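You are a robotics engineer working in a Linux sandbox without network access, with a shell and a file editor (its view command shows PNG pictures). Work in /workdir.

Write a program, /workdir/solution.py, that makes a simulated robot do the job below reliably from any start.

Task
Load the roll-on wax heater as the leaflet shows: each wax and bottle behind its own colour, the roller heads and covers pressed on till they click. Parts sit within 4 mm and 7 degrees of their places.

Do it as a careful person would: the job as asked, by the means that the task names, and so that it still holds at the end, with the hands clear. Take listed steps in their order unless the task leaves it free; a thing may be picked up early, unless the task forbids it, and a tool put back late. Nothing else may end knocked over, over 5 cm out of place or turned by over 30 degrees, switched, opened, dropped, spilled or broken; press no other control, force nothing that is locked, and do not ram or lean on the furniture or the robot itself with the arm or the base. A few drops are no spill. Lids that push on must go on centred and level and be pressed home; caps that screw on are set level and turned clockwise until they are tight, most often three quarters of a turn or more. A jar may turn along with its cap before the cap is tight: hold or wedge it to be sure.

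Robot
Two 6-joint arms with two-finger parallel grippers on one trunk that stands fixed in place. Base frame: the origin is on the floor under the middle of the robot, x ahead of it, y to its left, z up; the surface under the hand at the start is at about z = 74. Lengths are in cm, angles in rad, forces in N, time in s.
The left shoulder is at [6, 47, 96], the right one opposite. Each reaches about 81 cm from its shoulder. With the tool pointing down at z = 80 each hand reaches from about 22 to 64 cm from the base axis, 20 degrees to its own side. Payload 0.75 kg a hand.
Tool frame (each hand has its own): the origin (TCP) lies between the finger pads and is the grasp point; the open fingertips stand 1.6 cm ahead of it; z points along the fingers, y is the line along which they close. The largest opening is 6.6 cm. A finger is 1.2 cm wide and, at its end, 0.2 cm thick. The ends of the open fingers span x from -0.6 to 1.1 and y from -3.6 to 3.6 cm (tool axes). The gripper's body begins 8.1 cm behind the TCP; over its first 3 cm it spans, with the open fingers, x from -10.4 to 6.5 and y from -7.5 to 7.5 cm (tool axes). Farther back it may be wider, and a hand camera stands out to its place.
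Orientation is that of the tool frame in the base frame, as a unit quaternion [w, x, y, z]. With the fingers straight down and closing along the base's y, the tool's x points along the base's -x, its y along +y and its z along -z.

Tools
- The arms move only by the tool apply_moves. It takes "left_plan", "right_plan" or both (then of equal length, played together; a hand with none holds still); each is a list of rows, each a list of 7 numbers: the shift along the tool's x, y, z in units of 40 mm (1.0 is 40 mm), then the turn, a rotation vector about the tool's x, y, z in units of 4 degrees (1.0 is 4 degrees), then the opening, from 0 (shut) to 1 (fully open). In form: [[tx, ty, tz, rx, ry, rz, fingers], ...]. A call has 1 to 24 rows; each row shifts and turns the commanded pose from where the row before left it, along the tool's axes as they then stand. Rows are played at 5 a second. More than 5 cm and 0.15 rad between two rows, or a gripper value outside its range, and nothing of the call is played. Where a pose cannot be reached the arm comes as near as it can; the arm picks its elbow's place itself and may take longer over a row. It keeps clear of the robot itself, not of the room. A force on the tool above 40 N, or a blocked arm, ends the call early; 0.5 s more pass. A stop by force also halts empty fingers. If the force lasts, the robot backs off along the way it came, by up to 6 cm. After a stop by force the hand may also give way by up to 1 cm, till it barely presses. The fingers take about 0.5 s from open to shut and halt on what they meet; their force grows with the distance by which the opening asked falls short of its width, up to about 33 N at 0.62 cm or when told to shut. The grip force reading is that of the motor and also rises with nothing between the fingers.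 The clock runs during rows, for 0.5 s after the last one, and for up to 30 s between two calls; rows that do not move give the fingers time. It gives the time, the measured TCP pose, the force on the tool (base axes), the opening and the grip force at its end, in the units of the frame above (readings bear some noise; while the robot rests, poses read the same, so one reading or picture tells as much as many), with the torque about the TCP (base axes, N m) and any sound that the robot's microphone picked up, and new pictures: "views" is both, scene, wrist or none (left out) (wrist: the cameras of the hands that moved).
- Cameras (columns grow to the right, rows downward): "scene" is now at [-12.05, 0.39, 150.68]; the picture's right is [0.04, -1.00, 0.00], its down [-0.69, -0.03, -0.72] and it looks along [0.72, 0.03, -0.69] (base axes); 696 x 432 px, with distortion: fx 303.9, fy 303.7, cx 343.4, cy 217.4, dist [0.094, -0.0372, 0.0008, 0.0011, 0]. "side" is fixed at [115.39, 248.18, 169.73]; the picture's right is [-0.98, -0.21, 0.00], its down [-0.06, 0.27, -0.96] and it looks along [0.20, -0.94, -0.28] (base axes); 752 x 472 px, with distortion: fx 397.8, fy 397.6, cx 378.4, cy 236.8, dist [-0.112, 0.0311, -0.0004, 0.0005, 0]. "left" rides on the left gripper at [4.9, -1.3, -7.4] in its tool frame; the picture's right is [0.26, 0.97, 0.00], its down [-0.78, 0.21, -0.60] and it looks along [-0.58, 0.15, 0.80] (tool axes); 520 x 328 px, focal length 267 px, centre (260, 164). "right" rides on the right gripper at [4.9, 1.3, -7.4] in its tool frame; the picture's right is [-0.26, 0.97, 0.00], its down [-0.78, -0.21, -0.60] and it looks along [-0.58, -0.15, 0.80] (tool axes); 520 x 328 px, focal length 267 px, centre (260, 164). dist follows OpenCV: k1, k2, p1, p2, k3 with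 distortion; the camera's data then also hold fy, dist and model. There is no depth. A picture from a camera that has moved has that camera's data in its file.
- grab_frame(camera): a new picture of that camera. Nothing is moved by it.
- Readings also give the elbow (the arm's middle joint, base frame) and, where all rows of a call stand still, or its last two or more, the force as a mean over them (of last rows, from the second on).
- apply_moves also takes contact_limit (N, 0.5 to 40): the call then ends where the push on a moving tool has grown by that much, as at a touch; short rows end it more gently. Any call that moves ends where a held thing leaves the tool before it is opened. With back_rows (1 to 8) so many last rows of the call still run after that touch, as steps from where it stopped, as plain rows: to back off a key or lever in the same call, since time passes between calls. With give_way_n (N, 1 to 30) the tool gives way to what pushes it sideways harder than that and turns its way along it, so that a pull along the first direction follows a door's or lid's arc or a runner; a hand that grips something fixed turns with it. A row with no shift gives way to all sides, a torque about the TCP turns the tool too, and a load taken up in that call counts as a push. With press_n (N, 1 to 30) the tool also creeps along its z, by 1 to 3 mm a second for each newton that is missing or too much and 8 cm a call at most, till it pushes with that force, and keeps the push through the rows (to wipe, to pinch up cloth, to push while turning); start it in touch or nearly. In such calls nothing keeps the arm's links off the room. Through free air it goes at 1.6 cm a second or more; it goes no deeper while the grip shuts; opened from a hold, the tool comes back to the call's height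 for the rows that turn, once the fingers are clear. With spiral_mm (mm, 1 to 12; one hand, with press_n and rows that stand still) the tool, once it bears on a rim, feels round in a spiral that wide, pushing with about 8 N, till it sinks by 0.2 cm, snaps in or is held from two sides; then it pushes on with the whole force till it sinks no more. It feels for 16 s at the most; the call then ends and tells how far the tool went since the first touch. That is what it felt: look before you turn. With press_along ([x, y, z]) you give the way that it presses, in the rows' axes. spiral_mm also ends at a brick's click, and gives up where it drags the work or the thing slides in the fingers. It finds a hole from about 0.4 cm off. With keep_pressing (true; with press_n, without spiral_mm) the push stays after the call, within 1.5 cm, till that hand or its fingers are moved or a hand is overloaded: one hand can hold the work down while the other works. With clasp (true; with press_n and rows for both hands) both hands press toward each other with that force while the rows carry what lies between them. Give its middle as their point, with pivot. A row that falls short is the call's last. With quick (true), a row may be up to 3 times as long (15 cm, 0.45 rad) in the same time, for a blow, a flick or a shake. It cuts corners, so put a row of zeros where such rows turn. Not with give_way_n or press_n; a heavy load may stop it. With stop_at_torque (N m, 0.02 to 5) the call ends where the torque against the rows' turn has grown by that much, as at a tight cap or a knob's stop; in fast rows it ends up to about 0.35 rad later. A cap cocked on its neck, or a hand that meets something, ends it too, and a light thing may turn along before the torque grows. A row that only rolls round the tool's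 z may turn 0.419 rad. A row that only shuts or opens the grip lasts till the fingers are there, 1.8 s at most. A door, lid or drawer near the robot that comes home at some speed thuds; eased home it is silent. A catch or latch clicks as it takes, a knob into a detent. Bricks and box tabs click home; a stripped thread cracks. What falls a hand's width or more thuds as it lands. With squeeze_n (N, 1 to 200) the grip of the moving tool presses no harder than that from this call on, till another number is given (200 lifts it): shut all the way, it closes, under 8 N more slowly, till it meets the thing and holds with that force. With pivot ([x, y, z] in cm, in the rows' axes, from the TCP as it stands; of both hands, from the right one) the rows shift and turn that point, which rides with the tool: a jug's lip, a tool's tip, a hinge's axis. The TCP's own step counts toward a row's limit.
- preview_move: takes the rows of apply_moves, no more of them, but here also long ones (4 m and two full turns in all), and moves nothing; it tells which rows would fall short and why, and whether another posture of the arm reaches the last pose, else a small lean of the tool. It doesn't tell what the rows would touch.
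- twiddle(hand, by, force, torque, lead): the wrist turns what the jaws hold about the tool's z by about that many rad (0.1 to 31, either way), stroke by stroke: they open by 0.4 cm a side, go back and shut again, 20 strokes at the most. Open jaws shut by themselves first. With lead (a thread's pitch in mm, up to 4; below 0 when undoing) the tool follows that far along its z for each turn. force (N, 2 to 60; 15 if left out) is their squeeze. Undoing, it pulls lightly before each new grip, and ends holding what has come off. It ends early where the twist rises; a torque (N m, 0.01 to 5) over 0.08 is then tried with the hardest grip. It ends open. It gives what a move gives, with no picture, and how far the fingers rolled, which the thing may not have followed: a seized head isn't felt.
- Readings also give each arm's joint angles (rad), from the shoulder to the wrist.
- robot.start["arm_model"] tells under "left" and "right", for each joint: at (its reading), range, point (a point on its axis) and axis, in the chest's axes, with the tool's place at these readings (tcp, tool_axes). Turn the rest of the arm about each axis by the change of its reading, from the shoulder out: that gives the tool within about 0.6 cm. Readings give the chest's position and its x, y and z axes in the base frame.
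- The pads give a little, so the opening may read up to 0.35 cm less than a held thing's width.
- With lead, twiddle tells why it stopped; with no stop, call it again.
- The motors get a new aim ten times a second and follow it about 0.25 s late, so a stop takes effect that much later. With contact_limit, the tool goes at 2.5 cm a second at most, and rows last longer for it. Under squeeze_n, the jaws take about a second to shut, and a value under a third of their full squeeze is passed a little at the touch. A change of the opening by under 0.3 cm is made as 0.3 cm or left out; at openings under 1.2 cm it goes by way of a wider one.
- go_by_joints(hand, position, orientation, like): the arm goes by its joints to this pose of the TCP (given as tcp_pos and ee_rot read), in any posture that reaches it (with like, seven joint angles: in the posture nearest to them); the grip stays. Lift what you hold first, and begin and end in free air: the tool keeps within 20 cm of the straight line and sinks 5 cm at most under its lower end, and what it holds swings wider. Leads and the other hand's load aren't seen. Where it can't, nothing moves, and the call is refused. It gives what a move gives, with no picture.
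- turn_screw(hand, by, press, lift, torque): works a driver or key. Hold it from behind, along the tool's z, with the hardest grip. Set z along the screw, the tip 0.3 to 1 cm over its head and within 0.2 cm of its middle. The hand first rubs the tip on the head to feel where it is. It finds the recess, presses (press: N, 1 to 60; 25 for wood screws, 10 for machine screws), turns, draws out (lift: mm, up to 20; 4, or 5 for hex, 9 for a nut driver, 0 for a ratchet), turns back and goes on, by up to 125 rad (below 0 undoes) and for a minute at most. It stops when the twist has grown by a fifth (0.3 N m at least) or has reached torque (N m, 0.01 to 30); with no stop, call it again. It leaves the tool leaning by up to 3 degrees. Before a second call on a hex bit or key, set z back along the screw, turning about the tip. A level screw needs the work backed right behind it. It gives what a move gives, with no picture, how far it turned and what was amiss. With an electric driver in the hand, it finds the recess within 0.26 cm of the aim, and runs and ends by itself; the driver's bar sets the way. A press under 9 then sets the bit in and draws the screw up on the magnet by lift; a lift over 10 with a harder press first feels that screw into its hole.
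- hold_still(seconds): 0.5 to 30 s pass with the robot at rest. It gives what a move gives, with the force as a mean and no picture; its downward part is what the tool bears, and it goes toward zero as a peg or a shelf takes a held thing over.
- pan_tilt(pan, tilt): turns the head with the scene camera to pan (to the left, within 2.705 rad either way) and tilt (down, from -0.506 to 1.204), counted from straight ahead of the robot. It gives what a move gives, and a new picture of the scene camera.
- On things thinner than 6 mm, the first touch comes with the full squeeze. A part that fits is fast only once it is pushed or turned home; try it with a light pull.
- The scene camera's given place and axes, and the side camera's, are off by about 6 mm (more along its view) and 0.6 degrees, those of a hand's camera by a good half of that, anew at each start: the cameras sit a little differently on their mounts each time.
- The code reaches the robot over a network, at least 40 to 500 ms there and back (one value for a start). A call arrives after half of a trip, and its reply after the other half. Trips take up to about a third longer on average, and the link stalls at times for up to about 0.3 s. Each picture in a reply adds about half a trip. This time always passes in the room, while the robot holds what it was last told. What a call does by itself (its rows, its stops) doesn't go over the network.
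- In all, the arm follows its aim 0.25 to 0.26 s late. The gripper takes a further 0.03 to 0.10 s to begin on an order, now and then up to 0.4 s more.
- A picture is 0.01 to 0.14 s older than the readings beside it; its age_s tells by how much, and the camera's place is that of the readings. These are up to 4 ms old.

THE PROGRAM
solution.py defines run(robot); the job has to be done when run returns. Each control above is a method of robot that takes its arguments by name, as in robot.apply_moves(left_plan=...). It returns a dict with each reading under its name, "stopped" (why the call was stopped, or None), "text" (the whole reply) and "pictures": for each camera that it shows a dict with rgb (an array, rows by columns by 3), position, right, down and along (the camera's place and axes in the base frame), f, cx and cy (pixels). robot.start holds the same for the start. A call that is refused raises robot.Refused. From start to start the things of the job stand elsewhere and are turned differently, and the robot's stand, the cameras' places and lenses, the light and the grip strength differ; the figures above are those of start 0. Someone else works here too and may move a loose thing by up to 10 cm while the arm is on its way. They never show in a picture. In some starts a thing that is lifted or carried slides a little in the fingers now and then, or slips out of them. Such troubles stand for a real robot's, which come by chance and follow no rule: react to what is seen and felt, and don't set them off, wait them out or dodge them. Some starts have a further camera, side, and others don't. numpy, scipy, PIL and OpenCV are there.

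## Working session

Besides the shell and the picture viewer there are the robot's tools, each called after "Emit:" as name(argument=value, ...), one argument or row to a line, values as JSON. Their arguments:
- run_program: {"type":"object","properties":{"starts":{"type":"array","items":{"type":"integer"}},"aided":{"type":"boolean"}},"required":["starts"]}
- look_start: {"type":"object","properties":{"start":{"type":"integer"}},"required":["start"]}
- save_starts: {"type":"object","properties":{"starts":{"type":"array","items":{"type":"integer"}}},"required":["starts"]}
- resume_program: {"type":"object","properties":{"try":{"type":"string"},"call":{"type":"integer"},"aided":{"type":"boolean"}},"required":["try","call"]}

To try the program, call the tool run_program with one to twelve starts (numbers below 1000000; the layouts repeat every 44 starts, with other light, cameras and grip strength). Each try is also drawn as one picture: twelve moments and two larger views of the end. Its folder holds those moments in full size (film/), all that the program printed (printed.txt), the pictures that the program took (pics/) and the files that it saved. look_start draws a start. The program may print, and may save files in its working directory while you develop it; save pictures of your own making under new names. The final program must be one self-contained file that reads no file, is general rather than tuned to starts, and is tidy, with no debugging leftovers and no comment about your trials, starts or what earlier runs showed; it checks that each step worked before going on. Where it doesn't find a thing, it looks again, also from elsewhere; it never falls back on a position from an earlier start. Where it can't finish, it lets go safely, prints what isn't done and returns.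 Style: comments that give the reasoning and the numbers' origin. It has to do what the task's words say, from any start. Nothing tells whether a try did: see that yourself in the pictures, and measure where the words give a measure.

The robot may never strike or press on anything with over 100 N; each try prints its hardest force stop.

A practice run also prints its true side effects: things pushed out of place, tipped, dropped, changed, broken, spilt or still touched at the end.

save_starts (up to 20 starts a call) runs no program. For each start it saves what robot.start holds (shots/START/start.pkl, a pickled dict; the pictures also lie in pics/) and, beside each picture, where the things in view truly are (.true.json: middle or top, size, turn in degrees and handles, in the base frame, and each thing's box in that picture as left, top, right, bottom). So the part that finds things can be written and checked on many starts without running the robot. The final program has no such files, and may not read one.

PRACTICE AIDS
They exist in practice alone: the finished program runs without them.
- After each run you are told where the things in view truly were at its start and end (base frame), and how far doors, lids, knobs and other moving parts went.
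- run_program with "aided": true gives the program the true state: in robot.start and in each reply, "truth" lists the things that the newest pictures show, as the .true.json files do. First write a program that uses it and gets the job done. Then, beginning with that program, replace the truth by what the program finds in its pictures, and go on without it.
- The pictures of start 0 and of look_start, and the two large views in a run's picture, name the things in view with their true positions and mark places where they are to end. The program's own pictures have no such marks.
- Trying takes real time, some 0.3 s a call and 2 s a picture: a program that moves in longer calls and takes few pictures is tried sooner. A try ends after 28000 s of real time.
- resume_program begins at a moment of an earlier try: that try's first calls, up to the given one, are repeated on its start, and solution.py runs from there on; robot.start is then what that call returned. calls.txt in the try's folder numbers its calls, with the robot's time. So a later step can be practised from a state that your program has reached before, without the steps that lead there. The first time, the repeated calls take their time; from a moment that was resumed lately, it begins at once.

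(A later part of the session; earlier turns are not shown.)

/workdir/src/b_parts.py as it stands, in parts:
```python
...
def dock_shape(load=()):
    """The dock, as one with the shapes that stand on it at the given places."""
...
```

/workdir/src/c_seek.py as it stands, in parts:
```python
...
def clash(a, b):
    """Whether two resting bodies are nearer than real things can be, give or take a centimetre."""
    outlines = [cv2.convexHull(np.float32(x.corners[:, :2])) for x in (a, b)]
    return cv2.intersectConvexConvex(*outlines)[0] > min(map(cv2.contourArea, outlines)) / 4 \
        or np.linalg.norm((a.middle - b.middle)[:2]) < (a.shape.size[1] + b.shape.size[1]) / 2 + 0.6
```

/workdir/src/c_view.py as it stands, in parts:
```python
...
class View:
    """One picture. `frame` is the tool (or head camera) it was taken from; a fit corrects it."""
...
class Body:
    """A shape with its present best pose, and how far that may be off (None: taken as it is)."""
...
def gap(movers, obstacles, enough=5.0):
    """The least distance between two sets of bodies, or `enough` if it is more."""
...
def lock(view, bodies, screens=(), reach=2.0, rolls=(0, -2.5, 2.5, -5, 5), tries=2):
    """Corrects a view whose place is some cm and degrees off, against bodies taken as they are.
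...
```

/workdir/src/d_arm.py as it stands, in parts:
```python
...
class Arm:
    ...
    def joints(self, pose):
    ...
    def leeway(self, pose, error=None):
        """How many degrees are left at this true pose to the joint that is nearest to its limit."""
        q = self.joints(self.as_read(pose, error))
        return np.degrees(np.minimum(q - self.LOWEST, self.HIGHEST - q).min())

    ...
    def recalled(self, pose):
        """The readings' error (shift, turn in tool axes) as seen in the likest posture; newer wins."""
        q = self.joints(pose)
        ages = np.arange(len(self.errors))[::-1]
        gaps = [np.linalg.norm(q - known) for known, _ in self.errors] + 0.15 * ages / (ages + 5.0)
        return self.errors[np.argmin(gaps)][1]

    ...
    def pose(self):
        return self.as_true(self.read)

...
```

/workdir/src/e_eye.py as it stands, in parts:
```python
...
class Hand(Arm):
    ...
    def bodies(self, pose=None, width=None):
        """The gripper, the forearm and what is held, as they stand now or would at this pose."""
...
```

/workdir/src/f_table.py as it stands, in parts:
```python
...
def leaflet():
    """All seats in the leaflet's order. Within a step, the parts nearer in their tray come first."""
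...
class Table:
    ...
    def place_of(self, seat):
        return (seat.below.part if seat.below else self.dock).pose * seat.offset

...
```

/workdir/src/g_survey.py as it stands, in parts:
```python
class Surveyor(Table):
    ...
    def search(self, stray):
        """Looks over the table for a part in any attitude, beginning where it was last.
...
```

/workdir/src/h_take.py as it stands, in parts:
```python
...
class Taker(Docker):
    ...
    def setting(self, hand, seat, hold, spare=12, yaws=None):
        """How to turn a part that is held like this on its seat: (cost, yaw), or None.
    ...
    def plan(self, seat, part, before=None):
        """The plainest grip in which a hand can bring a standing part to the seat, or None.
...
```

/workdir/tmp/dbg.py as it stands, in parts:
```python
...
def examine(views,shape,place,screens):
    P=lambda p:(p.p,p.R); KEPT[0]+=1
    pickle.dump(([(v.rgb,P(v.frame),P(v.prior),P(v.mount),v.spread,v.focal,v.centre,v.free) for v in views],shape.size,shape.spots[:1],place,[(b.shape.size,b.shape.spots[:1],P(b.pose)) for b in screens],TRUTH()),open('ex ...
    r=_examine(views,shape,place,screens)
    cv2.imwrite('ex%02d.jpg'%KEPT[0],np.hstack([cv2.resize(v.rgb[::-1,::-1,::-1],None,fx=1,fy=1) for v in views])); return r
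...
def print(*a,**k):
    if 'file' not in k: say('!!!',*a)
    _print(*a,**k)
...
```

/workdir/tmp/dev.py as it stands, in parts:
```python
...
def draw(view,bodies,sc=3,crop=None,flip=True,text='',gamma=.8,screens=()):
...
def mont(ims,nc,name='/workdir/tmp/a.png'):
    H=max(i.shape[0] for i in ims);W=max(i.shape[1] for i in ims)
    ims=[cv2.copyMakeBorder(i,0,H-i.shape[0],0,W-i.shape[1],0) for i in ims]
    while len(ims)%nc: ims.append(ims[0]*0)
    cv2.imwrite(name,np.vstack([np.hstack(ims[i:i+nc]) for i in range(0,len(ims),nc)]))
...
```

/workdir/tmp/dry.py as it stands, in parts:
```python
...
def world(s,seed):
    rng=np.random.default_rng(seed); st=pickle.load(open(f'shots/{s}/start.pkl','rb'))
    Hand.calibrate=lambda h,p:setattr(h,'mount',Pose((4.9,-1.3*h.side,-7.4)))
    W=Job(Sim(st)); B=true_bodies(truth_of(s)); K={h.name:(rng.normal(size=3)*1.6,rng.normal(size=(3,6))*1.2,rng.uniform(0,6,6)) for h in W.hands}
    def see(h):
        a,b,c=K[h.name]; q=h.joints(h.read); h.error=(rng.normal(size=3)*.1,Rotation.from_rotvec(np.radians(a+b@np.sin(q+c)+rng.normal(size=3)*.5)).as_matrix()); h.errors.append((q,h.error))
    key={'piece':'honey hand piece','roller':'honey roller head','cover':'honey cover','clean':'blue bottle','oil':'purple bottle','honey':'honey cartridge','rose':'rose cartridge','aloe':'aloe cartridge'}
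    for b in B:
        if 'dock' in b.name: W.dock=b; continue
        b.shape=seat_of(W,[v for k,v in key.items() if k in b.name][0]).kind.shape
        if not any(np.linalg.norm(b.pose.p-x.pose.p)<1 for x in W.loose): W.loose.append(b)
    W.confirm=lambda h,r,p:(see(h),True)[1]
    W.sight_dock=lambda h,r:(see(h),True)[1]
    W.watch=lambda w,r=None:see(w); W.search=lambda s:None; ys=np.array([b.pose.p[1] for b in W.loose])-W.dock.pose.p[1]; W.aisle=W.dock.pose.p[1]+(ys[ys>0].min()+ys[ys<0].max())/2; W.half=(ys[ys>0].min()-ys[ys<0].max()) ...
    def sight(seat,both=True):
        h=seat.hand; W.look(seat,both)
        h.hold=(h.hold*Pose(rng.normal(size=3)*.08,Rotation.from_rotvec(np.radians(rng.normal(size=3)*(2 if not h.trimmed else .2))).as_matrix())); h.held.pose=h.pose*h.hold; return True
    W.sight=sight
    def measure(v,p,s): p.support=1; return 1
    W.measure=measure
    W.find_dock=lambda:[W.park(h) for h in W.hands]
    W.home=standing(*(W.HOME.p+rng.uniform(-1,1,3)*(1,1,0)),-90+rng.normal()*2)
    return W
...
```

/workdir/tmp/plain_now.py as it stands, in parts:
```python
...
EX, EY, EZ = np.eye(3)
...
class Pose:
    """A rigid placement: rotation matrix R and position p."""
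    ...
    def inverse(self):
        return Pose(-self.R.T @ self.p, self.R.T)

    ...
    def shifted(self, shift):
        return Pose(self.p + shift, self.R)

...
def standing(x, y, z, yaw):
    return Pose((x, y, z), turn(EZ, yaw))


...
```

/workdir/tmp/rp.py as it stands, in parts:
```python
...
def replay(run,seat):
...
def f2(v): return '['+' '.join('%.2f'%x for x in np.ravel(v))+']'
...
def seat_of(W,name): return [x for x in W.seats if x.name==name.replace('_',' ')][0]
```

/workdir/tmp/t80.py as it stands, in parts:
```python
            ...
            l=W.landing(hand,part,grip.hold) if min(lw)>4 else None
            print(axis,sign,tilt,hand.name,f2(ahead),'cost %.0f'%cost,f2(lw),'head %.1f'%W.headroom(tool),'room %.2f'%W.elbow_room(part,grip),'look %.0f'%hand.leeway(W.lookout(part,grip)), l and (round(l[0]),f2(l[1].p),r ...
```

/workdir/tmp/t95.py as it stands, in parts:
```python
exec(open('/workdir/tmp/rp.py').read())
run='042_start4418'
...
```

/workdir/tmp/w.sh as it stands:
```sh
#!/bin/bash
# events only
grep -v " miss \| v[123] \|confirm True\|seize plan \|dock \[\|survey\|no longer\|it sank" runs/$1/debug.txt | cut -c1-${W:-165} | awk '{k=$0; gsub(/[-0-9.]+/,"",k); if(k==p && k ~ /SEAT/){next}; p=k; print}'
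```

```bash
cd /workdir; cat tmp/rp.py; cat tmp/dbg.py | head -150; ls runs/043_start4414 | grep -v "^m[0-9]" | head -50
```

```text
exec(open('/workdir/tmp/dev.py').read())
def replay(run,seat):
    W,log=restored(run,seat)
    t,S=eval(open(f'/workdir/runs/{run}/state_{seat}.txt').read())
    idx=[i for i,r in enumerate(log) if r.get('time')==t]
    class Replay:
        def __init__(s): s.i=idx[-1]+1 if idx else 0; s.Refused=Exception
        def __getattr__(s,n):
            def f(**k):
                while log[s.i]['call']!=n: s.i+=1
                r=log[s.i]; s.i+=1; s.last=r; return r
            return f
    W.robot=Replay()
    for h in W.hands: h.robot=W.robot
    return W,log
oldv=Hand.view
def v(h,r=None):
    h.lastview=oldv(h,r); return h.lastview
Hand.view=v
def f2(v): return '['+' '.join('%.2f'%x for x in np.ravel(v))+']'
def tw(t): return 'r'+f2(np.degrees(t[:3]))+' p'+f2(t[3:])
def seat_of(W,name): return [x for x in W.seats if x.name==name.replace('_',' ')][0]


import time
LOG=open('debug.txt','w')
def say(*a): print(*a,file=LOG,flush=True)
def f2(v): return '['+' '.join('%.2f'%x for x in np.ravel(v))+']'
def tw(t): return 'r'+f2(np.degrees(t[:3]))+' p'+f2(t[3:])
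def truth_rel(W,part,goalp=None):
    T=W.robot.truth
    if not T: return ''
    d=[t for t in T if 'dock' in t['name']]
    c=[t for t in T if shape_of(t['name']) and np.allclose(shape_of(t['name']).size,part.shape.size)]
    if not d or not c: return ''
    t=min(c,key=lambda t:np.linalg.norm(t['centre']-part.middle)); D=standing(*d[0]['centre'][:2],TABLE,d[0]['yaw'])
    return 'true mid %s yaw %.0f tilt %.0f'%(f2(D.inverse().carry(t['centre'])),wrap(t['yaw']-d[0]['yaw'],180),t['tilt'])
def rel(W,b):
    P=W.dock.pose.inverse()*b.pose
    return 'mid %s foot %s yaw %.1f lean %.1f sup %.2f/%d'%(f2(P.carry((0,0,b.shape.size[2]/2))),f2(P.p),wrap(P.yaw,180),P.lean,b.support,b.shown)
def overlay(view,bodies,screens,sc=2):
    im=cv2.resize((255*(view.rgb[:,:,::-1]/255.)**.8).astype('u1'),None,fx=sc,fy=sc,interpolation=cv2.INTER_CUBIC)
    for b in bodies:
        t=Trace(view,b,[*bodies,*screens])
        if not len(t): continue
        t.search(3); w=t.misfit(.7)[2]
        for p,a,k in zip(t.pixels,t.along,w):
            p=(p+.5)*sc-.5
            cv2.line(im,tuple(((p-a*1.5)*8).astype(int)),tuple(((p+a*1.5)*8).astype(int)),(0,255,255) if k>.5 else (0,0,255),1,cv2.LINE_AA,3)
    return im[::-1,::-1]
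def wrapm(cls,name):
    def deco(f):
        old=getattr(cls,name); setattr(cls,name,lambda *a,**k:f(old,*a,**k)); return f
    return deco
@wrapm(Loader,'measure')
def _(old,W,views,part,screens,*a,**k):
    if SINGLE and len(views)>1:
        for v in views:
            keep=[(b,b.pose) for b in W.loaded]; b=Body(part.shape,part.pose,part.spread); b.prior=part.prior
            if part in W.loaded: continue
            old(W,[copy.copy(v)],b,screens,*a,**k); say('      single',rel(W,b))
            for x,p in keep: x.pose=p
    before=part.pose
    r=old(W,views,part,screens,*a,**k)
    say(f'   #{len(W.robot.log)} v{len(views)}',rel(W,part),truth_rel(W,part),'| chg',tw(part.pose.twist_from(before)))
    bodies=list({id(x):x for x in [part,*W.loaded]}.values())
    cv2.imwrite('m%04d.jpg'%len(W.robot.log),np.hstack([overlay(v,bodies,screens) for v in views]))
    P=lambda p:(p.p,p.R)
    (lambda x:0)((len(W.robot.log),[(v.rgb,P(v.frame),P(v.mount),v.focal,v.centre,np.packbits(v.free)) for v in views],[(b.shape.size,b.shape.spots[:1],P(b.pose)) for b in bodies],[(b.shape.size,b.shape.blocks,P(b.pose)) for b in screens]))
    return r
@wrapm(Surveyor,'confirm')
def _(old,W,hand,reply,part):
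    b=part.pose
    try: old(W,hand,reply,part)
    except Trouble: say(f'  #{len(W.robot.log)} confirm False',[(f2(x.middle),x is part) for x in W.loose if x.astray]); raise
    say(f'  #{len(W.robot.log)} confirm True',tw(part.pose.twist_from(b)),'err',f2(hand.error[0]),f2(np.degrees(rotvec(hand.error[1]))))
def near_truth(W,part):
    c=[t for t in W.robot.truth if shape_of(t['name']) and np.allclose(shape_of(t['name']).size,part.shape.size)]
    if not c: return ''
    t=min(c,key=lambda t:np.linalg.norm(t['centre']-part.middle)); return 'true %s tilt %s yaw %s'%(t['centre'],t['tilt'],t['yaw'])
@wrapm(Taker,'seize')
def _(old,W,part,grip,plan):
    t=part.pose*grip.tool
    say(f'  #{len(W.robot.log)} seize',plan.func.__name__,grip.hand.name,f2(part.middle),'lean %.0f tool tilt %.0f w %.1f/%.1f'%(part.pose.lean,180-t.lean,grip.width,grip.opening),near_truth(W,part))
    return old(W,part,grip,plan)
@wrapm(Taker,'set_down')
def _(old,W,hand):
    part=hand.held; old(W,hand); say(f'  #{len(W.robot.log)} set down',f2(part.middle),'lean %.0f'%part.pose.lean)
@wrapm(Surveyor,'inspect')
def _(old,W,guess,stray):
    n=len(W.robot.log); r=old(W,guess,stray)
    say(f'  #{n}-{len(W.robot.log)} inspect',f2(guess.middle),'lean %.0f sc %.2f ->'%(guess.pose.lean,guess.score),r and f2(r.middle)+' lean %.0f sup %.2f'%(r.pose.lean,r.support),near_truth(W,r or guess)); return r
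_examine=examine; KEPT=[0]
def examine(views,shape,place,screens):
    P=lambda p:(p.p,p.R); KEPT[0]+=1
    pickle.dump(([(v.rgb,P(v.frame),P(v.prior),P(v.mount),v.spread,v.focal,v.centre,v.free) for v in views],shape.size,shape.spots[:1],place,[(b.shape.size,b.shape.spots[:1],P(b.pose)) for b in screens],TRUTH()),open('ex%02d.pkl'%KEPT[0],'wb'))
    r=_examine(views,shape,place,screens)
    cv2.imwrite('ex%02d.jpg'%KEPT[0],np.hstack([cv2.resize(v.rgb[::-1,::-1,::-1],None,fx=1,fy=1) for v in views])); return r
@wrapm(Arm,'play')
def _(old,h,*a,**k):
    try: r=old(h,*a,**k)
    except Trouble as e: say(f'  #{len(h.robot.log)} TROUBLE',e,h.robot.last['text'][:300].split('time:')[0]); raise
    extra={k:v for k,v in r.items() if 'sound' in k or 'hear' in k}
    if (VERBOSE and h.held) or extra or 'click' in r['text']: say(f'      #{len(h.robot.log)} {h.name[0]} miss',tw(h.read.twist_from(h.aim)),'F',f2(h.force),'w',h.width,extra or '')
    return r
@wrapm(Surveyor,'find_dock')
def _(old,W,*a,**k):
    old(W,*a,**k); say(f'#{len(W.robot.log)} dock',f2(W.dock.pose.p),'%.1f'%W.dock.pose.yaw,[(t['centre'],t['yaw']) for t in W.robot.truth if 'dock' in t['name']])
SINGLE=False; VERBOSE=True; SHOTS=[]
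def snapshot(W):
    P=lambda p:(p.p.tolist(),p.R.tolist())
    idx=lambda b:[i for i,x in enumerate(W.seats) if x.kind.shape is b.shape][0]
    return dict(aisle=float(W.aisle),model=W.robot.start['arm_model'],dock=P(W.dock.pose),loose=[(idx(b),P(b.pose),0,float(getattr(b,'score',1))) for b in W.loose],
        seats=[(x.part and P(x.part.pose),x.done) for x in W.seats],
        hands=[(P(h.mount),1.0,[e.tolist() for e in h.error],[(q.tolist(),[x.tolist() for x in e]) for q,e in h.errors],h.lag.tolist(),P(h.command),P(h.aim)) for h in W.hands])
def restore(robot,S):
    robot.start=dict(robot.start,arm_model=S['model'],pictures=dict(left=None,right=None)); robot.last=robot.start
    cal=Hand.calibrate; Hand.calibrate=lambda h,p:None; W=JOB(robot); Hand.calibrate=cal
    W.dock=Body(dock_shape(),Pose(*S['dock'])); W.aisle=S.get('aisle',0)
    for i,p,f,sc in S['loose']:
        b=Body(W.seats[i].kind.shape,Pose(*p),W.STANDING); b.finder=W.hands[f]; b.score=sc; W.loose.append(b)
    for x,(p,d) in zip(W.seats,S['seats']):
        if p: x.part=Body(x.kind.shape,Pose(*p),sigmas(0.2,0.7,0.04,0.03))
        x.done=d
    A=np.array
    for h,(m,ms,e,es,lag,c,a) in zip(W.hands,S['hands']):
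        h.mount=Pose(*m); h.mount_support=ms; h.error=tuple(map(A,e)); h.errors=[(A(q),tuple(map(A,x))) for q,x in es]; h.lag=A(lag); h.command=Pose(*c); h.aim=Pose(*a)
    return W
STATE=None; JOB=Job
def work(robot):
    global TRUTH; TRUTH=lambda:robot.truth
    try:
        if STATE: W=restore(robot,STATE)
        else:
            W=Job(robot)
            if not W.prepare(): return
        PRE(W)
        for seat in 2*W.seats[FIRST:NSEATS]:
            if seat.done or (seat.after and not seat.after.done): continue
            say(f'#{len(robot.log)} SEAT',seat.name,'t',robot.last['time'],'cpu %.0f'%time.process_time())
            SEEN.append(seat.name); open('state_%s.txt'%(seat.name.replace(' ','_')+'2'*(SEEN.count(seat.name)>1)),'w').write(repr((robot.last['time'],snapshot(W))))
            if seat.after is None or seat.after.done: W.fill(seat)
            if not seat.done and STOP: break
        W.let_go()
        for h in W.hands: W.park(h)
        _print('not done:',[x.name for x in W.seats[FIRST:NSEATS] if not x.done],'rss MB',__import__('resource').getrusage(0).ru_maxrss//1024)
    except Exception as e:
        import traceback; say(traceback.format_exc()); print(repr(e))
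SEEN=[]; FIRST=0; PRE=lambda W:None
NSEATS=14; STOP=True
_print=print
def print(*a,**k):
    if 'file' not in k: say('!!!',*a)
    _print(*a,**k)
@wrapm(Surveyor,'survey')
def _(old,W):
    old(W); say(f'#{len(W.robot.log)} survey',[(f2(b.pose.p[:2]),round(float(b.score),2)) for b in W.loose],'missing',sum(W.missing().values()))

@wrapm(Loader,'poke')
def _(old,W,seat,height):
    n=len(W.robot.log); old(W,seat,height); say(f'  #{n}-{len(W.robot.log)} poke {height:.2f}')

@wrapm(Taker,'tow')
def _(old,W,part):
    n=len(W.robot.log); a=part.middle; r=old(W,part); say(f'  #{n}-{len(W.robot.log)} tow',r,f2(a),f2(part.middle)); return r
calls.txt
debug.txt
ex01.jpg
ex01.pkl
ex02.jpg
ex02.pkl
ex03.jpg
ex03.pkl
ex04.jpg
ex04.pkl
ex05.jpg
ex05.pkl
ex06.jpg
ex06.pkl
ex07.jpg
ex07.pkl
ex08.jpg
ex08.pkl
ex09.jpg
ex09.pkl
ex10.jpg
ex10.pkl
ex100.jpg
ex100.pkl
ex101.jpg
ex101.pkl
ex102.jpg
ex102.pkl
ex103.jpg
ex103.pkl
ex104.jpg
ex104.pkl
ex105.jpg
ex105.pkl
ex106.jpg
ex106.pkl
ex107.jpg
ex107.pkl
ex108.jpg
ex108.pkl
ex109.jpg
ex109.pkl
ex11.jpg
ex11.pkl
ex110.jpg
ex110.pkl
ex111.jpg
ex111.pkl
ex112.jpg
ex112.pkl
```

```bash
cd /workdir; cat > tmp/u1.py <<'EOF'
exec(open('/workdir/tmp/rp.py').read())
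for run in ('043_start4431','043_start4414'):
    W,log=replay(run,'purple_bottle')
    seat=seat_of(W,'purple bottle')
    part=[b for b in W.loose if b.shape is seat.kind.shape][0]
    g=W.plan(seat,part)
    hand=g.hand
    print(run,'tilt',180-(part.pose*g.tool).lean, W.setting(hand,seat,g.hold))
    place=W.place_of(seat)
    for dz in (0,0.6):
      for yaw in seat.kind.yaws:
        hold=g.hold*Pose((0,0,dz))
        tool=place*standing(0,0,0,yaw)*hold.inverse()
        lee=[hand.leeway(tool.shifted(h*EZ),hand.recalled(tool)) for h in (0,5)]
        beside=W.loaded
        room=gap(hand.bodies(tool,seat.kind.opening)[:2],[*beside,W.PLINTH],2.0)
        if min(lee)>-5 and room>0: print(dz,yaw,f2(lee),'room %.2f'%room,f2(np.degrees(hand.joints(tool))))
EOF
python3 tmp/u1.py
```

```text
043_start4431 tilt 10.200439262601805 (np.float64(10.208925228534259), 0)
0 0 [20.68 28.97] room 1.06 [52.36 31.72 102.96 10.06 37.84 134.36]
0 30 [28.61 36.54] room 0.26 [50.77 33.72 99.44 13.52 44.14 100.81]
0 330 [2.82 1.16] room 0.25 [54.93 30.81 104.55 1.68 34.69 173.18]
0.6 0 [19.72 27.95] room 0.47 [52.36 32.54 103.14 10.29 36.86 134.07]
0.6 30 [27.70 35.56] room 0.16 [50.77 34.50 99.62 13.76 43.21 100.48]
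0.6 330 [3.05 1.33] room 0.15 [54.93 31.65 104.73 1.73 33.68 173.13]
043_start4414 tilt 10.084133476728454 (np.float64(10.284275151977448), 330)
0 0 [23.83 31.88] room 0.25 [49.42 34.40 98.13 13.50 45.27 97.91]
0 330 [16.46 24.94] room 1.04 [50.87 32.32 101.82 10.54 38.79 130.88]
0.6 0 [22.90 30.89] room 0.18 [49.42 35.18 98.31 13.72 44.35 97.60]
0.6 330 [15.48 23.90] room 0.45 [50.87 33.13 102.00 10.77 37.82 130.59]
```

```bash
cd /workdir; tmp/w.sh 043_start4418 | head -24; grep -n "inspect \[3[5-9]\.[0-9]* -[0-4]\." runs/043_start4418/debug.txt; grep -c inspect runs/043_start4418/debug.txt; cat tmp/dev.py | head -80
```

```text
#51 SEAT honey hand piece t 193.6 cpu 70
#79 SEAT rose hand piece t 261.2 cpu 76
#108 SEAT aloe hand piece t 334.2 cpu 82
#136 SEAT aloe cartridge t 403.5 cpu 90
#178 SEAT honey cartridge t 498.3 cpu 102
  #228-240 poke 0.92
#244 SEAT rose cartridge t 610.0 cpu 114
#281 SEAT aloe roller head t 684.3 cpu 120
#308 SEAT rose roller head t 744.1 cpu 127
  #316 TROUBLE the right arm: stopped in row 10 (right hand): the held thing left the tool 
!!! rose roller head: the right arm: stopped in row 10 (right hand): the held thing left the tool
  #320-322 inspect [38.31 -1.63 75.62] lean 0 sc 0.46 -> None true [37.9, -1.7, 75.2] tilt 90 yaw 48.0
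  #325-328 inspect [21.39 -2.31 75.32] lean 111 sc 0.57 -> None true [28.7, -6.9, 87.1] tilt 1 yaw -89.0
  #328-331 inspect [21.45 4.10 75.32] lean 111 sc 0.56 -> None true [37.9, -1.7, 75.2] tilt 90 yaw 48.0
  #331-333 inspect [20.67 12.30 75.33] lean 111 sc 0.48 -> None true [37.9, -1.7, 75.2] tilt 90 yaw 48.0
  #339-341 inspect [49.41 22.95 75.31] lean 111 sc 0.53 -> None true [37.9, -1.7, 75.2] tilt 90 yaw 48.0
  #345-347 inspect [21.29 -55.99 75.54] lean 175 sc 0.49 -> None true [28.7, -6.9, 87.1] tilt 1 yaw -89.0
  #348-350 inspect [29.77 -18.38 75.32] lean 111 sc 0.49 -> None true [28.7, -6.9, 87.1] tilt 1 yaw -89.0
  #353-355 inspect [51.58 23.46 76.71] lean 90 sc 0.53 -> None true [37.9, -1.7, 75.2] tilt 90 yaw 48.0
  #357-359 inspect [44.78 31.31 75.54] lean 175 sc 0.52 -> None true [37.9, -1.7, 75.2] tilt 90 yaw 48.0
  #359-361 inspect [70.08 30.40 75.53] lean 175 sc 0.48 -> None true [37.9, -1.7, 75.2] tilt 90 yaw 48.0
  #363-365 inspect [44.11 -27.83 75.31] lean 111 sc 0.48 -> None true [63.1, -22.9, 75.8] tilt 0 yaw -81.0
  #365-367 inspect [44.04 -21.16 75.32] lean 111 sc 0.46 -> None true [63.1, -22.9, 75.8] tilt 0 yaw -81.0
  #369-371 inspect [45.88 26.76 75.53] lean 175 sc 0.47 -> None true [37.9, -1.7, 75.2] tilt 90 yaw 48.0
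206:  #320-322 inspect [38.31 -1.63 75.62] lean 0 sc 0.46 -> None true [37.9, -1.7, 75.2] tilt 90 yaw 48.0
240:  #448-450 inspect [37.51 -2.09 75.53] lean 175 sc 0.50 -> None true [37.9, -1.7, 75.2] tilt 90 yaw 48.0
274:  #542-545 inspect [37.43 -1.58 75.32] lean 111 sc 0.61 -> None true [37.9, -1.7, 75.2] tilt 90 yaw 48.0
309:  #668-671 inspect [37.42 -1.48 75.31] lean 111 sc 0.60 -> None true [37.9, -1.7, 75.2] tilt 90 yaw 48.0
432:  #887-890 inspect [37.45 -1.59 75.31] lean 111 sc 0.64 -> None true [37.9, -1.7, 75.2] tilt 90 yaw 48.0
462:  #1003-1007 inspect [37.80 -1.71 75.51] lean 175 sc 0.60 -> None true [37.9, -1.7, 75.2] tilt 90 yaw 48.0
136
import pickle,json,sys,time,glob
for f in ('a_geom','b_shapes','b_parts','c_view','c_seek','d_arm','e_eye','f_table','g_survey','h_dock','h_take','i_load','j_job','spy'): exec(open(f'/workdir/{"tmp" if f=="spy" else "src"}/{f}.py').read())
def tool(r,h):
    q=r[h+'_ee_rot']; return Pose(r[h+'_tcp_pos'],Rotation.from_quat([*q[1:],q[0]]).as_matrix())
def draw(view,bodies,sc=3,crop=None,flip=True,text='',gamma=.8,screens=()):
    im=cv2.resize((255*(view.rgb[:,:,::-1]/255.)**gamma).astype('u1'),None,fx=sc,fy=sc,interpolation=cv2.INTER_CUBIC)
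    for b in bodies:
        t=Trace(view,b,[*bodies,*screens])
        if not len(t): continue
        t.search(3); w=t.misfit(.7)[2]
        for p,a,k in zip(t.pixels,t.along,w):
            p=(p+.5)*sc-.5
            cv2.line(im,tuple(((p-a*2)*8).astype(int)),tuple(((p+a*2)*8).astype(int)),(0,255,255) if k>.5 else (0,0,255),1,cv2.LINE_AA,3)
    if flip: im=im[::-1,::-1]
    if crop: x,y,w,h=[int(c*sc) for c in crop]; im=im[y:y+h,x:x+w]
    im=np.ascontiguousarray(im); cv2.putText(im,text,(5,20),0,.6,(0,255,255),1)
    return im
def mont(ims,nc,name='/workdir/tmp/a.png'):
    H=max(i.shape[0] for i in ims);W=max(i.shape[1] for i in ims)
    ims=[cv2.copyMakeBorder(i,0,H-i.shape[0],0,W-i.shape[1],0) for i in ims]
    while len(ims)%nc: ims.append(ims[0]*0)
    cv2.imwrite(name,np.vstack([np.hstack(ims[i:i+nc]) for i in range(0,len(ims),nc)]))
def truth_of(s):
    T={}
    for f in glob.glob(f'/workdir/shots/{s}/pics/*.true.json'):
        for t in json.load(open(f))['things']: T[(t['name'],tuple(t['centre']))]=t
    return list(T.values())
class Dummy:
    def __init__(s,start): s.start=start
def sweep_views(s,run='008'):
    st=pickle.load(open(f'/workdir/shots/{s}/start.pkl','rb')); rob=Dummy(st)
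    H={n:Hand(rob,n) for n in ('left','right')}
    for n,h in H.items(): h.calibrate(st['pictures'][n])
    V=[];T={}
    for r in pickle.load(open(f'/workdir/runs/{run}_start{s}/log.pkl','rb')):
        for n in r.get('pictures',{}):
            H[n].note(r); V.append(H[n].view(r))
            for t in r.get('truth',[]): T[(t['name'],tuple(np.round(t['centre'][:2],0)))]=t
    return H,V,list(T.values())
def true_bodies(T):
    B=[]
    for t in T:
        if shape_of(t['name']):
            b=Body(shape_of(t['name']),standing(*t['centre'][:2],t['foot_top_z'][0],t['yaw'])); b.name=t['name']; B.append(b)
    return B
def restored(run,seat):
    src=open('/workdir/tmp/dbg.py').read(); a=src.index('def restore('); b=src.index('STATE=None')
    g=dict(globals(),JOB=globals().get('Job',Loader)); exec(src[a:b],g)
    t,S=eval(open(f'/workdir/runs/{run}/state_{seat}.txt').read())
    log=load_log(run)
    st=pickle.load(open('/workdir/shots/0/start.pkl','rb'))
    r=[r for r in log if r.get('time')==t][-1]
    return g['restore'](Dummy(dict(st,**{k:v for k,v in r.items() if k!='pictures'})),S),log
def load_log(run):
    f=open(f'/workdir/runs/{run}/log.pkl','rb'); L=[]
    while True:
        try: x=pickle.load(f)
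        except Exception: return L
        if isinstance(x,list): return x
        L.append(x)
```

```bash
cd /workdir; python3 - <<'EOF'
import cv2,numpy as np,re
L=[l for l in open('runs/043_start4418/debug.txt') if 'inspect' in l]
idx=[i+1 for i,l in enumerate(L) if re.search(r'inspect \[3[5-9]\.\d* -[0-4]\.',l)]
print(idx)
ims=[cv2.imread('runs/043_start4418/ex%02d.jpg'%i) for i in idx[:3]]
W=max(i.shape[1] for i in ims)
cv2.imwrite('tmp/a.png',np.vstack([cv2.copyMakeBorder(i,0,0,0,W-i.shape[1],0) for i in ims]))
EOF
```

```text
[1, 35, 47, 82, 94, 124]
```

View /workdir/tmp/a.png

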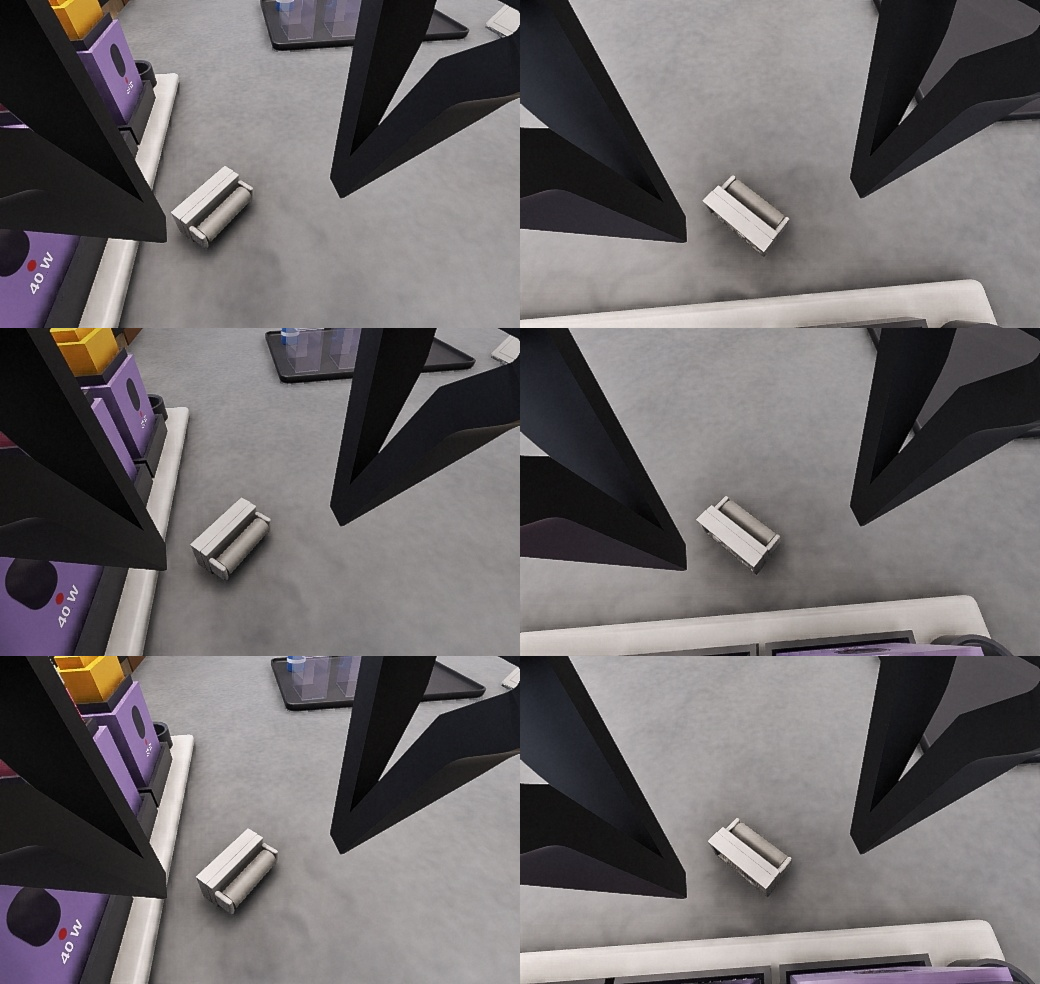

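```bash
cd /workdir; grep -l "ex%02d.pkl\|ex\*.pkl\|ex.*pkl" tmp/*.py | head; cat > tmp/u2.py <<'EOF'
exec(open('/workdir/tmp/rp.py').read())
SH=[s.kind.shape for s in leaflet()]+[dock_shape()]
def shp(size,spots):
    return [s for s in SH if np.allclose(s.size,size) and np.allclose(s.spots[:1],spots)][0]
def load_ex(f):
    V,size,spots,place,scr,T=pickle.load(open(f,'rb'))
    views=[]
    for rgb,fr,pr,mo,spread,focal,centre,free in V:
        pic=dict(rgb=rgb,position=[0,0,0],right=[1,0,0],down=[0,1,0],along=[0,0,1],f=focal[0],cx=centre[0],cy=centre[1])
        v=View(pic,Pose(),spread); v.focal=focal; v.centre=centre; v.frame=Pose(*fr); v.prior=Pose(*pr); v.mount=Pose(*mo); v.free=free; v.watching=False
        views.append(v)
    return views,shp(size,spots),place,[Body(shp(a,b),Pose(*p)) for a,b,p in scr],T
if __name__=='__main__' and len(sys.argv)>1:
    ims=[]
    for n in sys.argv[2:]:
        views,shape,place,scr,T=load_ex(f'/workdir/runs/{sys.argv[1]}/ex{int(n):02d}.pkl')
        b=examine(views,shape,place,scr)
        print(n,f2(b.middle),'lean %.0f yaw %.0f sup %.2f edges %.2f col %.2f shown %d real %s'%(b.pose.lean,b.pose.yaw,b.support,b.edges,b.colours,b.shown,b.real),'clash',[f2(o.middle) for o in scr if clash(b,o)])
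        for v in views:
            v=copy.copy(v); lock(v,[b],scr,reach=1.5,rolls=[0],tries=1); ims.append(draw(v,[b],sc=2,screens=scr))
    mont(ims,2)
EOF
python3 tmp/u2.py 043_start4418 1 35 47; sed -n 1,140p src/c_view.py
```

```text
tmp/dbg.py
tmp/t60.py
tmp/t61.py
tmp/t73.py
tmp/t75.py
1 [37.20 -0.97 75.25] lean 113 yaw -132 sup 0.66 edges 0.36 col 0.84 shown 114 real False clash []
35 [37.15 -1.35 75.78] lean 114 yaw -132 sup 0.65 edges 0.35 col 0.81 shown 118 real False clash []
47 [37.15 -1.10 75.49] lean 115 yaw -133 sup 0.64 edges 0.34 col 0.82 shown 117 real False clash []

# ------------------------------------------------------------------ vision
# Middle and half width of the hues (degrees) of the first five COLOURS, measured on the parts.
HUES = ((205, 22), (42, 17), (335, 22), (105, 30), (270, 24))


class View:
    """One picture. `frame` is the tool (or head camera) it was taken from; a fit corrects it."""

    def __init__(self, picture, frame, spread):
        self.rgb = picture["rgb"]
        self.image = self.rgb.astype(np.float32)
        self.height, self.width = self.rgb.shape[:2]
        self.focal = np.array([picture["f"], picture.get("fy", picture["f"])])
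        # The given centre counts from the picture's corner, an array's index from a pixel's middle.
        self.centre = np.array([picture["cx"], picture["cy"]]) - 0.5
        self.dist = np.array(picture.get("dist", np.zeros(5)), float)
        axes = Rotation.from_matrix(np.array([picture[k] for k in ("right", "down", "along")]).T)
        self.read = frame
        self.mount = frame.inverse() * Pose(picture["position"], axes.as_matrix())
        self.frame = self.prior = frame
        self.spread, self.reductions = spread, {}
        self.free = np.ones((self.height, self.width), bool)

    @property
    def camera(self):
        return self.frame * self.mount

    @property
    def inner(self):
        """The free pixels without the picture's border, which stands for all that lies outside."""
        return np.pad(self.free[1:-1, 1:-1], 1)

    def reduced(self, distance):
        """This view with pixels of about 1.5 mm at that distance, if its own are much finer."""
        k = int(np.clip(round(0.15 * self.focal[0] / distance), 1, 3))
        if k not in self.reductions:
            small = copy.copy(self)
            small.__dict__.pop("edge_maps", None), small.__dict__.pop("colour_maps", None)
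            small.height, small.width = self.height // k, self.width // k
            small.image = cv2.resize(self.image[:small.height * k, :small.width * k],
                                     (small.width, small.height), interpolation=cv2.INTER_AREA)
            small.free = self.free[k // 2::k, k // 2::k][:small.height, :small.width]
            small.focal, small.centre = self.focal / k, (self.centre + 0.5) / k - 0.5
            self.reductions[k] = small
        self.reductions[k].frame = self.frame
        return self.reductions[k]

    def project(self, points):
        """Pixels and depths of points in the base frame."""
        local = self.camera.inverse().carry(points)
        xy = local[..., :2] / np.maximum(local[..., 2:], 0.1)
        if self.dist.any():
            k1, k2, p1, p2, k3 = self.dist[:5]
            x, y = xy[..., 0], xy[..., 1]
            r2 = np.minimum(x * x + y * y, 2.5)
            scale = 1 + r2 * (k1 + r2 * (k2 + r2 * k3))
            xy = np.stack([x * scale + 2 * p1 * x * y + p2 * (r2 + 2 * x * x),
                           y * scale + p1 * (r2 + 2 * y * y) + 2 * p2 * x * y], -1)
        return xy * self.focal + self.centre, local[..., 2]

    def slopes(self, points):
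        """How the pixels change with the points: one 2 x 3 matrix each."""
        pixels, _ = self.project(points)
        return np.stack([self.project(points + 0.01 * e)[0] - pixels for e in np.eye(3)], -1) / 0.01

    def ground(self, pixels, z):
        """Where the rays of these pixels meet the level z."""
        flat = (np.asarray(pixels, float).reshape(-1, 1, 2) - self.centre) / self.focal
        xy = cv2.undistortPoints(flat, np.eye(3), self.dist).reshape(-1, 2)
        camera = self.camera
        rays = np.c_[xy, np.ones(len(xy))] @ camera.R.T
        return camera.p + rays * ((z - camera.p[2]) / rays[:, 2:])

    def sees(self, pixels, depth, margin=3):
        """Which projected points are inside the picture and clear of the hand's own fingers."""
        x, y = np.round(pixels[..., 0]).astype(int), np.round(pixels[..., 1]).astype(int)
        inside = (depth > 2) & (x >= margin) & (y >= margin) \
            & (x < self.width - margin) & (y < self.height - margin)
        return inside & self.free[np.clip(y, 0, self.height - 1), np.clip(x, 0, self.width - 1)]

    def patch(self, points):
        """The pixels within the outline of these points."""
        mask = np.zeros((self.height, self.width), np.uint8)
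        pixels = np.clip(self.project(points)[0], -5000, 5000).round().astype(np.int32)
        return cv2.fillConvexPoly(mask, cv2.convexHull(pixels), 1)

    @cached_property
    def edge_maps(self):
        """For each of 16 directions, how much like an edge across it each pixel's surroundings are."""
        smooth = cv2.GaussianBlur(self.image, (0, 0), 0.9)
        gx, gy = (cv2.Sobel(smooth, cv2.CV_32F, dx, 1 - dx) / 8 for dx in (1, 0))
        xx, yy, xy = (cv2.GaussianBlur(m.mean(2), (0, 0), 0.7) for m in (gx * gx, gy * gy, gx * gy))
        strength = np.hypot(xx - yy, 2 * xy)
        angle = 0.5 * np.arctan2(2 * xy, xx - yy)
        # Strong and faint edges count alike from 3 grey levels a pixel on; only ridges count.
        ridge = strength / np.maximum(cv2.dilate(strength, np.ones((3, 3), np.uint8)), 1e-3)
        edge = strength / (strength + 3.0 ** 2) * ridge ** 2
        maps = []
        for k in range(16):
            match = edge * np.cos(angle - k * np.pi / 16) ** 24
            match = cv2.GaussianBlur(cv2.dilate(match, np.ones((3, 3), np.uint8)), (0, 0), 1.2)
            # Print and clutter have edges everywhere, which is no evidence of this one.
            maps.append(match - 0.7 * cv2.blur(match, (25, 25)))
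        return np.array(maps) * self.inner

    @cached_property
    def colour_maps(self):
        """For each of COLOURS, how much like it each pixel is (0 to 1)."""
        smooth = cv2.GaussianBlur(self.image, (0, 0), 0.7)
        glare = smooth.max(2) > 248
        # The table and the fingers are grey and fill most of a picture: they give the colour cast.
        plain = smooth[::4, ::4].reshape(-1, 3) + 1
        plain = plain[(np.ptp(plain, axis=1) < 0.3 * plain.max(1)) & (plain.max(1) > 40) & (plain.max(1) < 235)]
        if len(plain):
            smooth = smooth / np.median(plain / plain.mean(1, keepdims=True), 0).astype(np.float32)
        hue, saturation, value = cv2.split(cv2.cvtColor(smooth, cv2.COLOR_RGB2HSV))
        vivid = np.clip((saturation - 0.12) / 0.12, 0, 1) * np.clip((saturation * value - 10) / 10, 0, 1)
        # Glare clips the strongest channel, which shifts a hue by up to 20 degrees.
        maps = [vivid * np.maximum(np.clip(inside / 8 + 0.5, 0, 1), 0.7 * glare * (inside > -20))
                for inside in (width - np.abs(wrap(hue - middle)) for middle, width in HUES)]
        # Pale is brighter than the table, or than the ground around it where that is a dark tray.
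        around = cv2.medianBlur(np.clip(value, 0, 255).astype(np.uint8), 41)
        level = np.clip(around, 50, max(np.median(value), 50))
        pale = (1 - vivid) * np.clip((value / level - 1.05) / 0.35, 0, 1)
        maps += [pale, 1 - pale]
        # The clear covers only tint what is behind them: green falls 2 to 15 % short of red and blue.
        red, green, blue = cv2.split(smooth)
        tint = ((red + blue) / 2 - green) / (value + 10)
        lilac = np.clip(np.minimum(tint - 0.01, 0.2 - tint) / 0.025, 0, 1) * (blue > green)
        # Where they mirror a lamp they are white instead.
        maps.append(np.maximum(lilac, 0.7 * pale))
        # The broad face of a hand piece is purple, but washed out like that where it is turned up.
        maps.append(np.maximum(maps[COLOURS.index("purple")], 0.8 * np.maximum(lilac, pale)))
        return np.array(maps, np.float32) * self.inner

    def sample(self, pixels, image=None):
        """Interpolated values at an array of pixels."""
        image = self.image if image is None else image
        flat = pixels.reshape(len(pixels), -1, 2).astype(np.float32)
```

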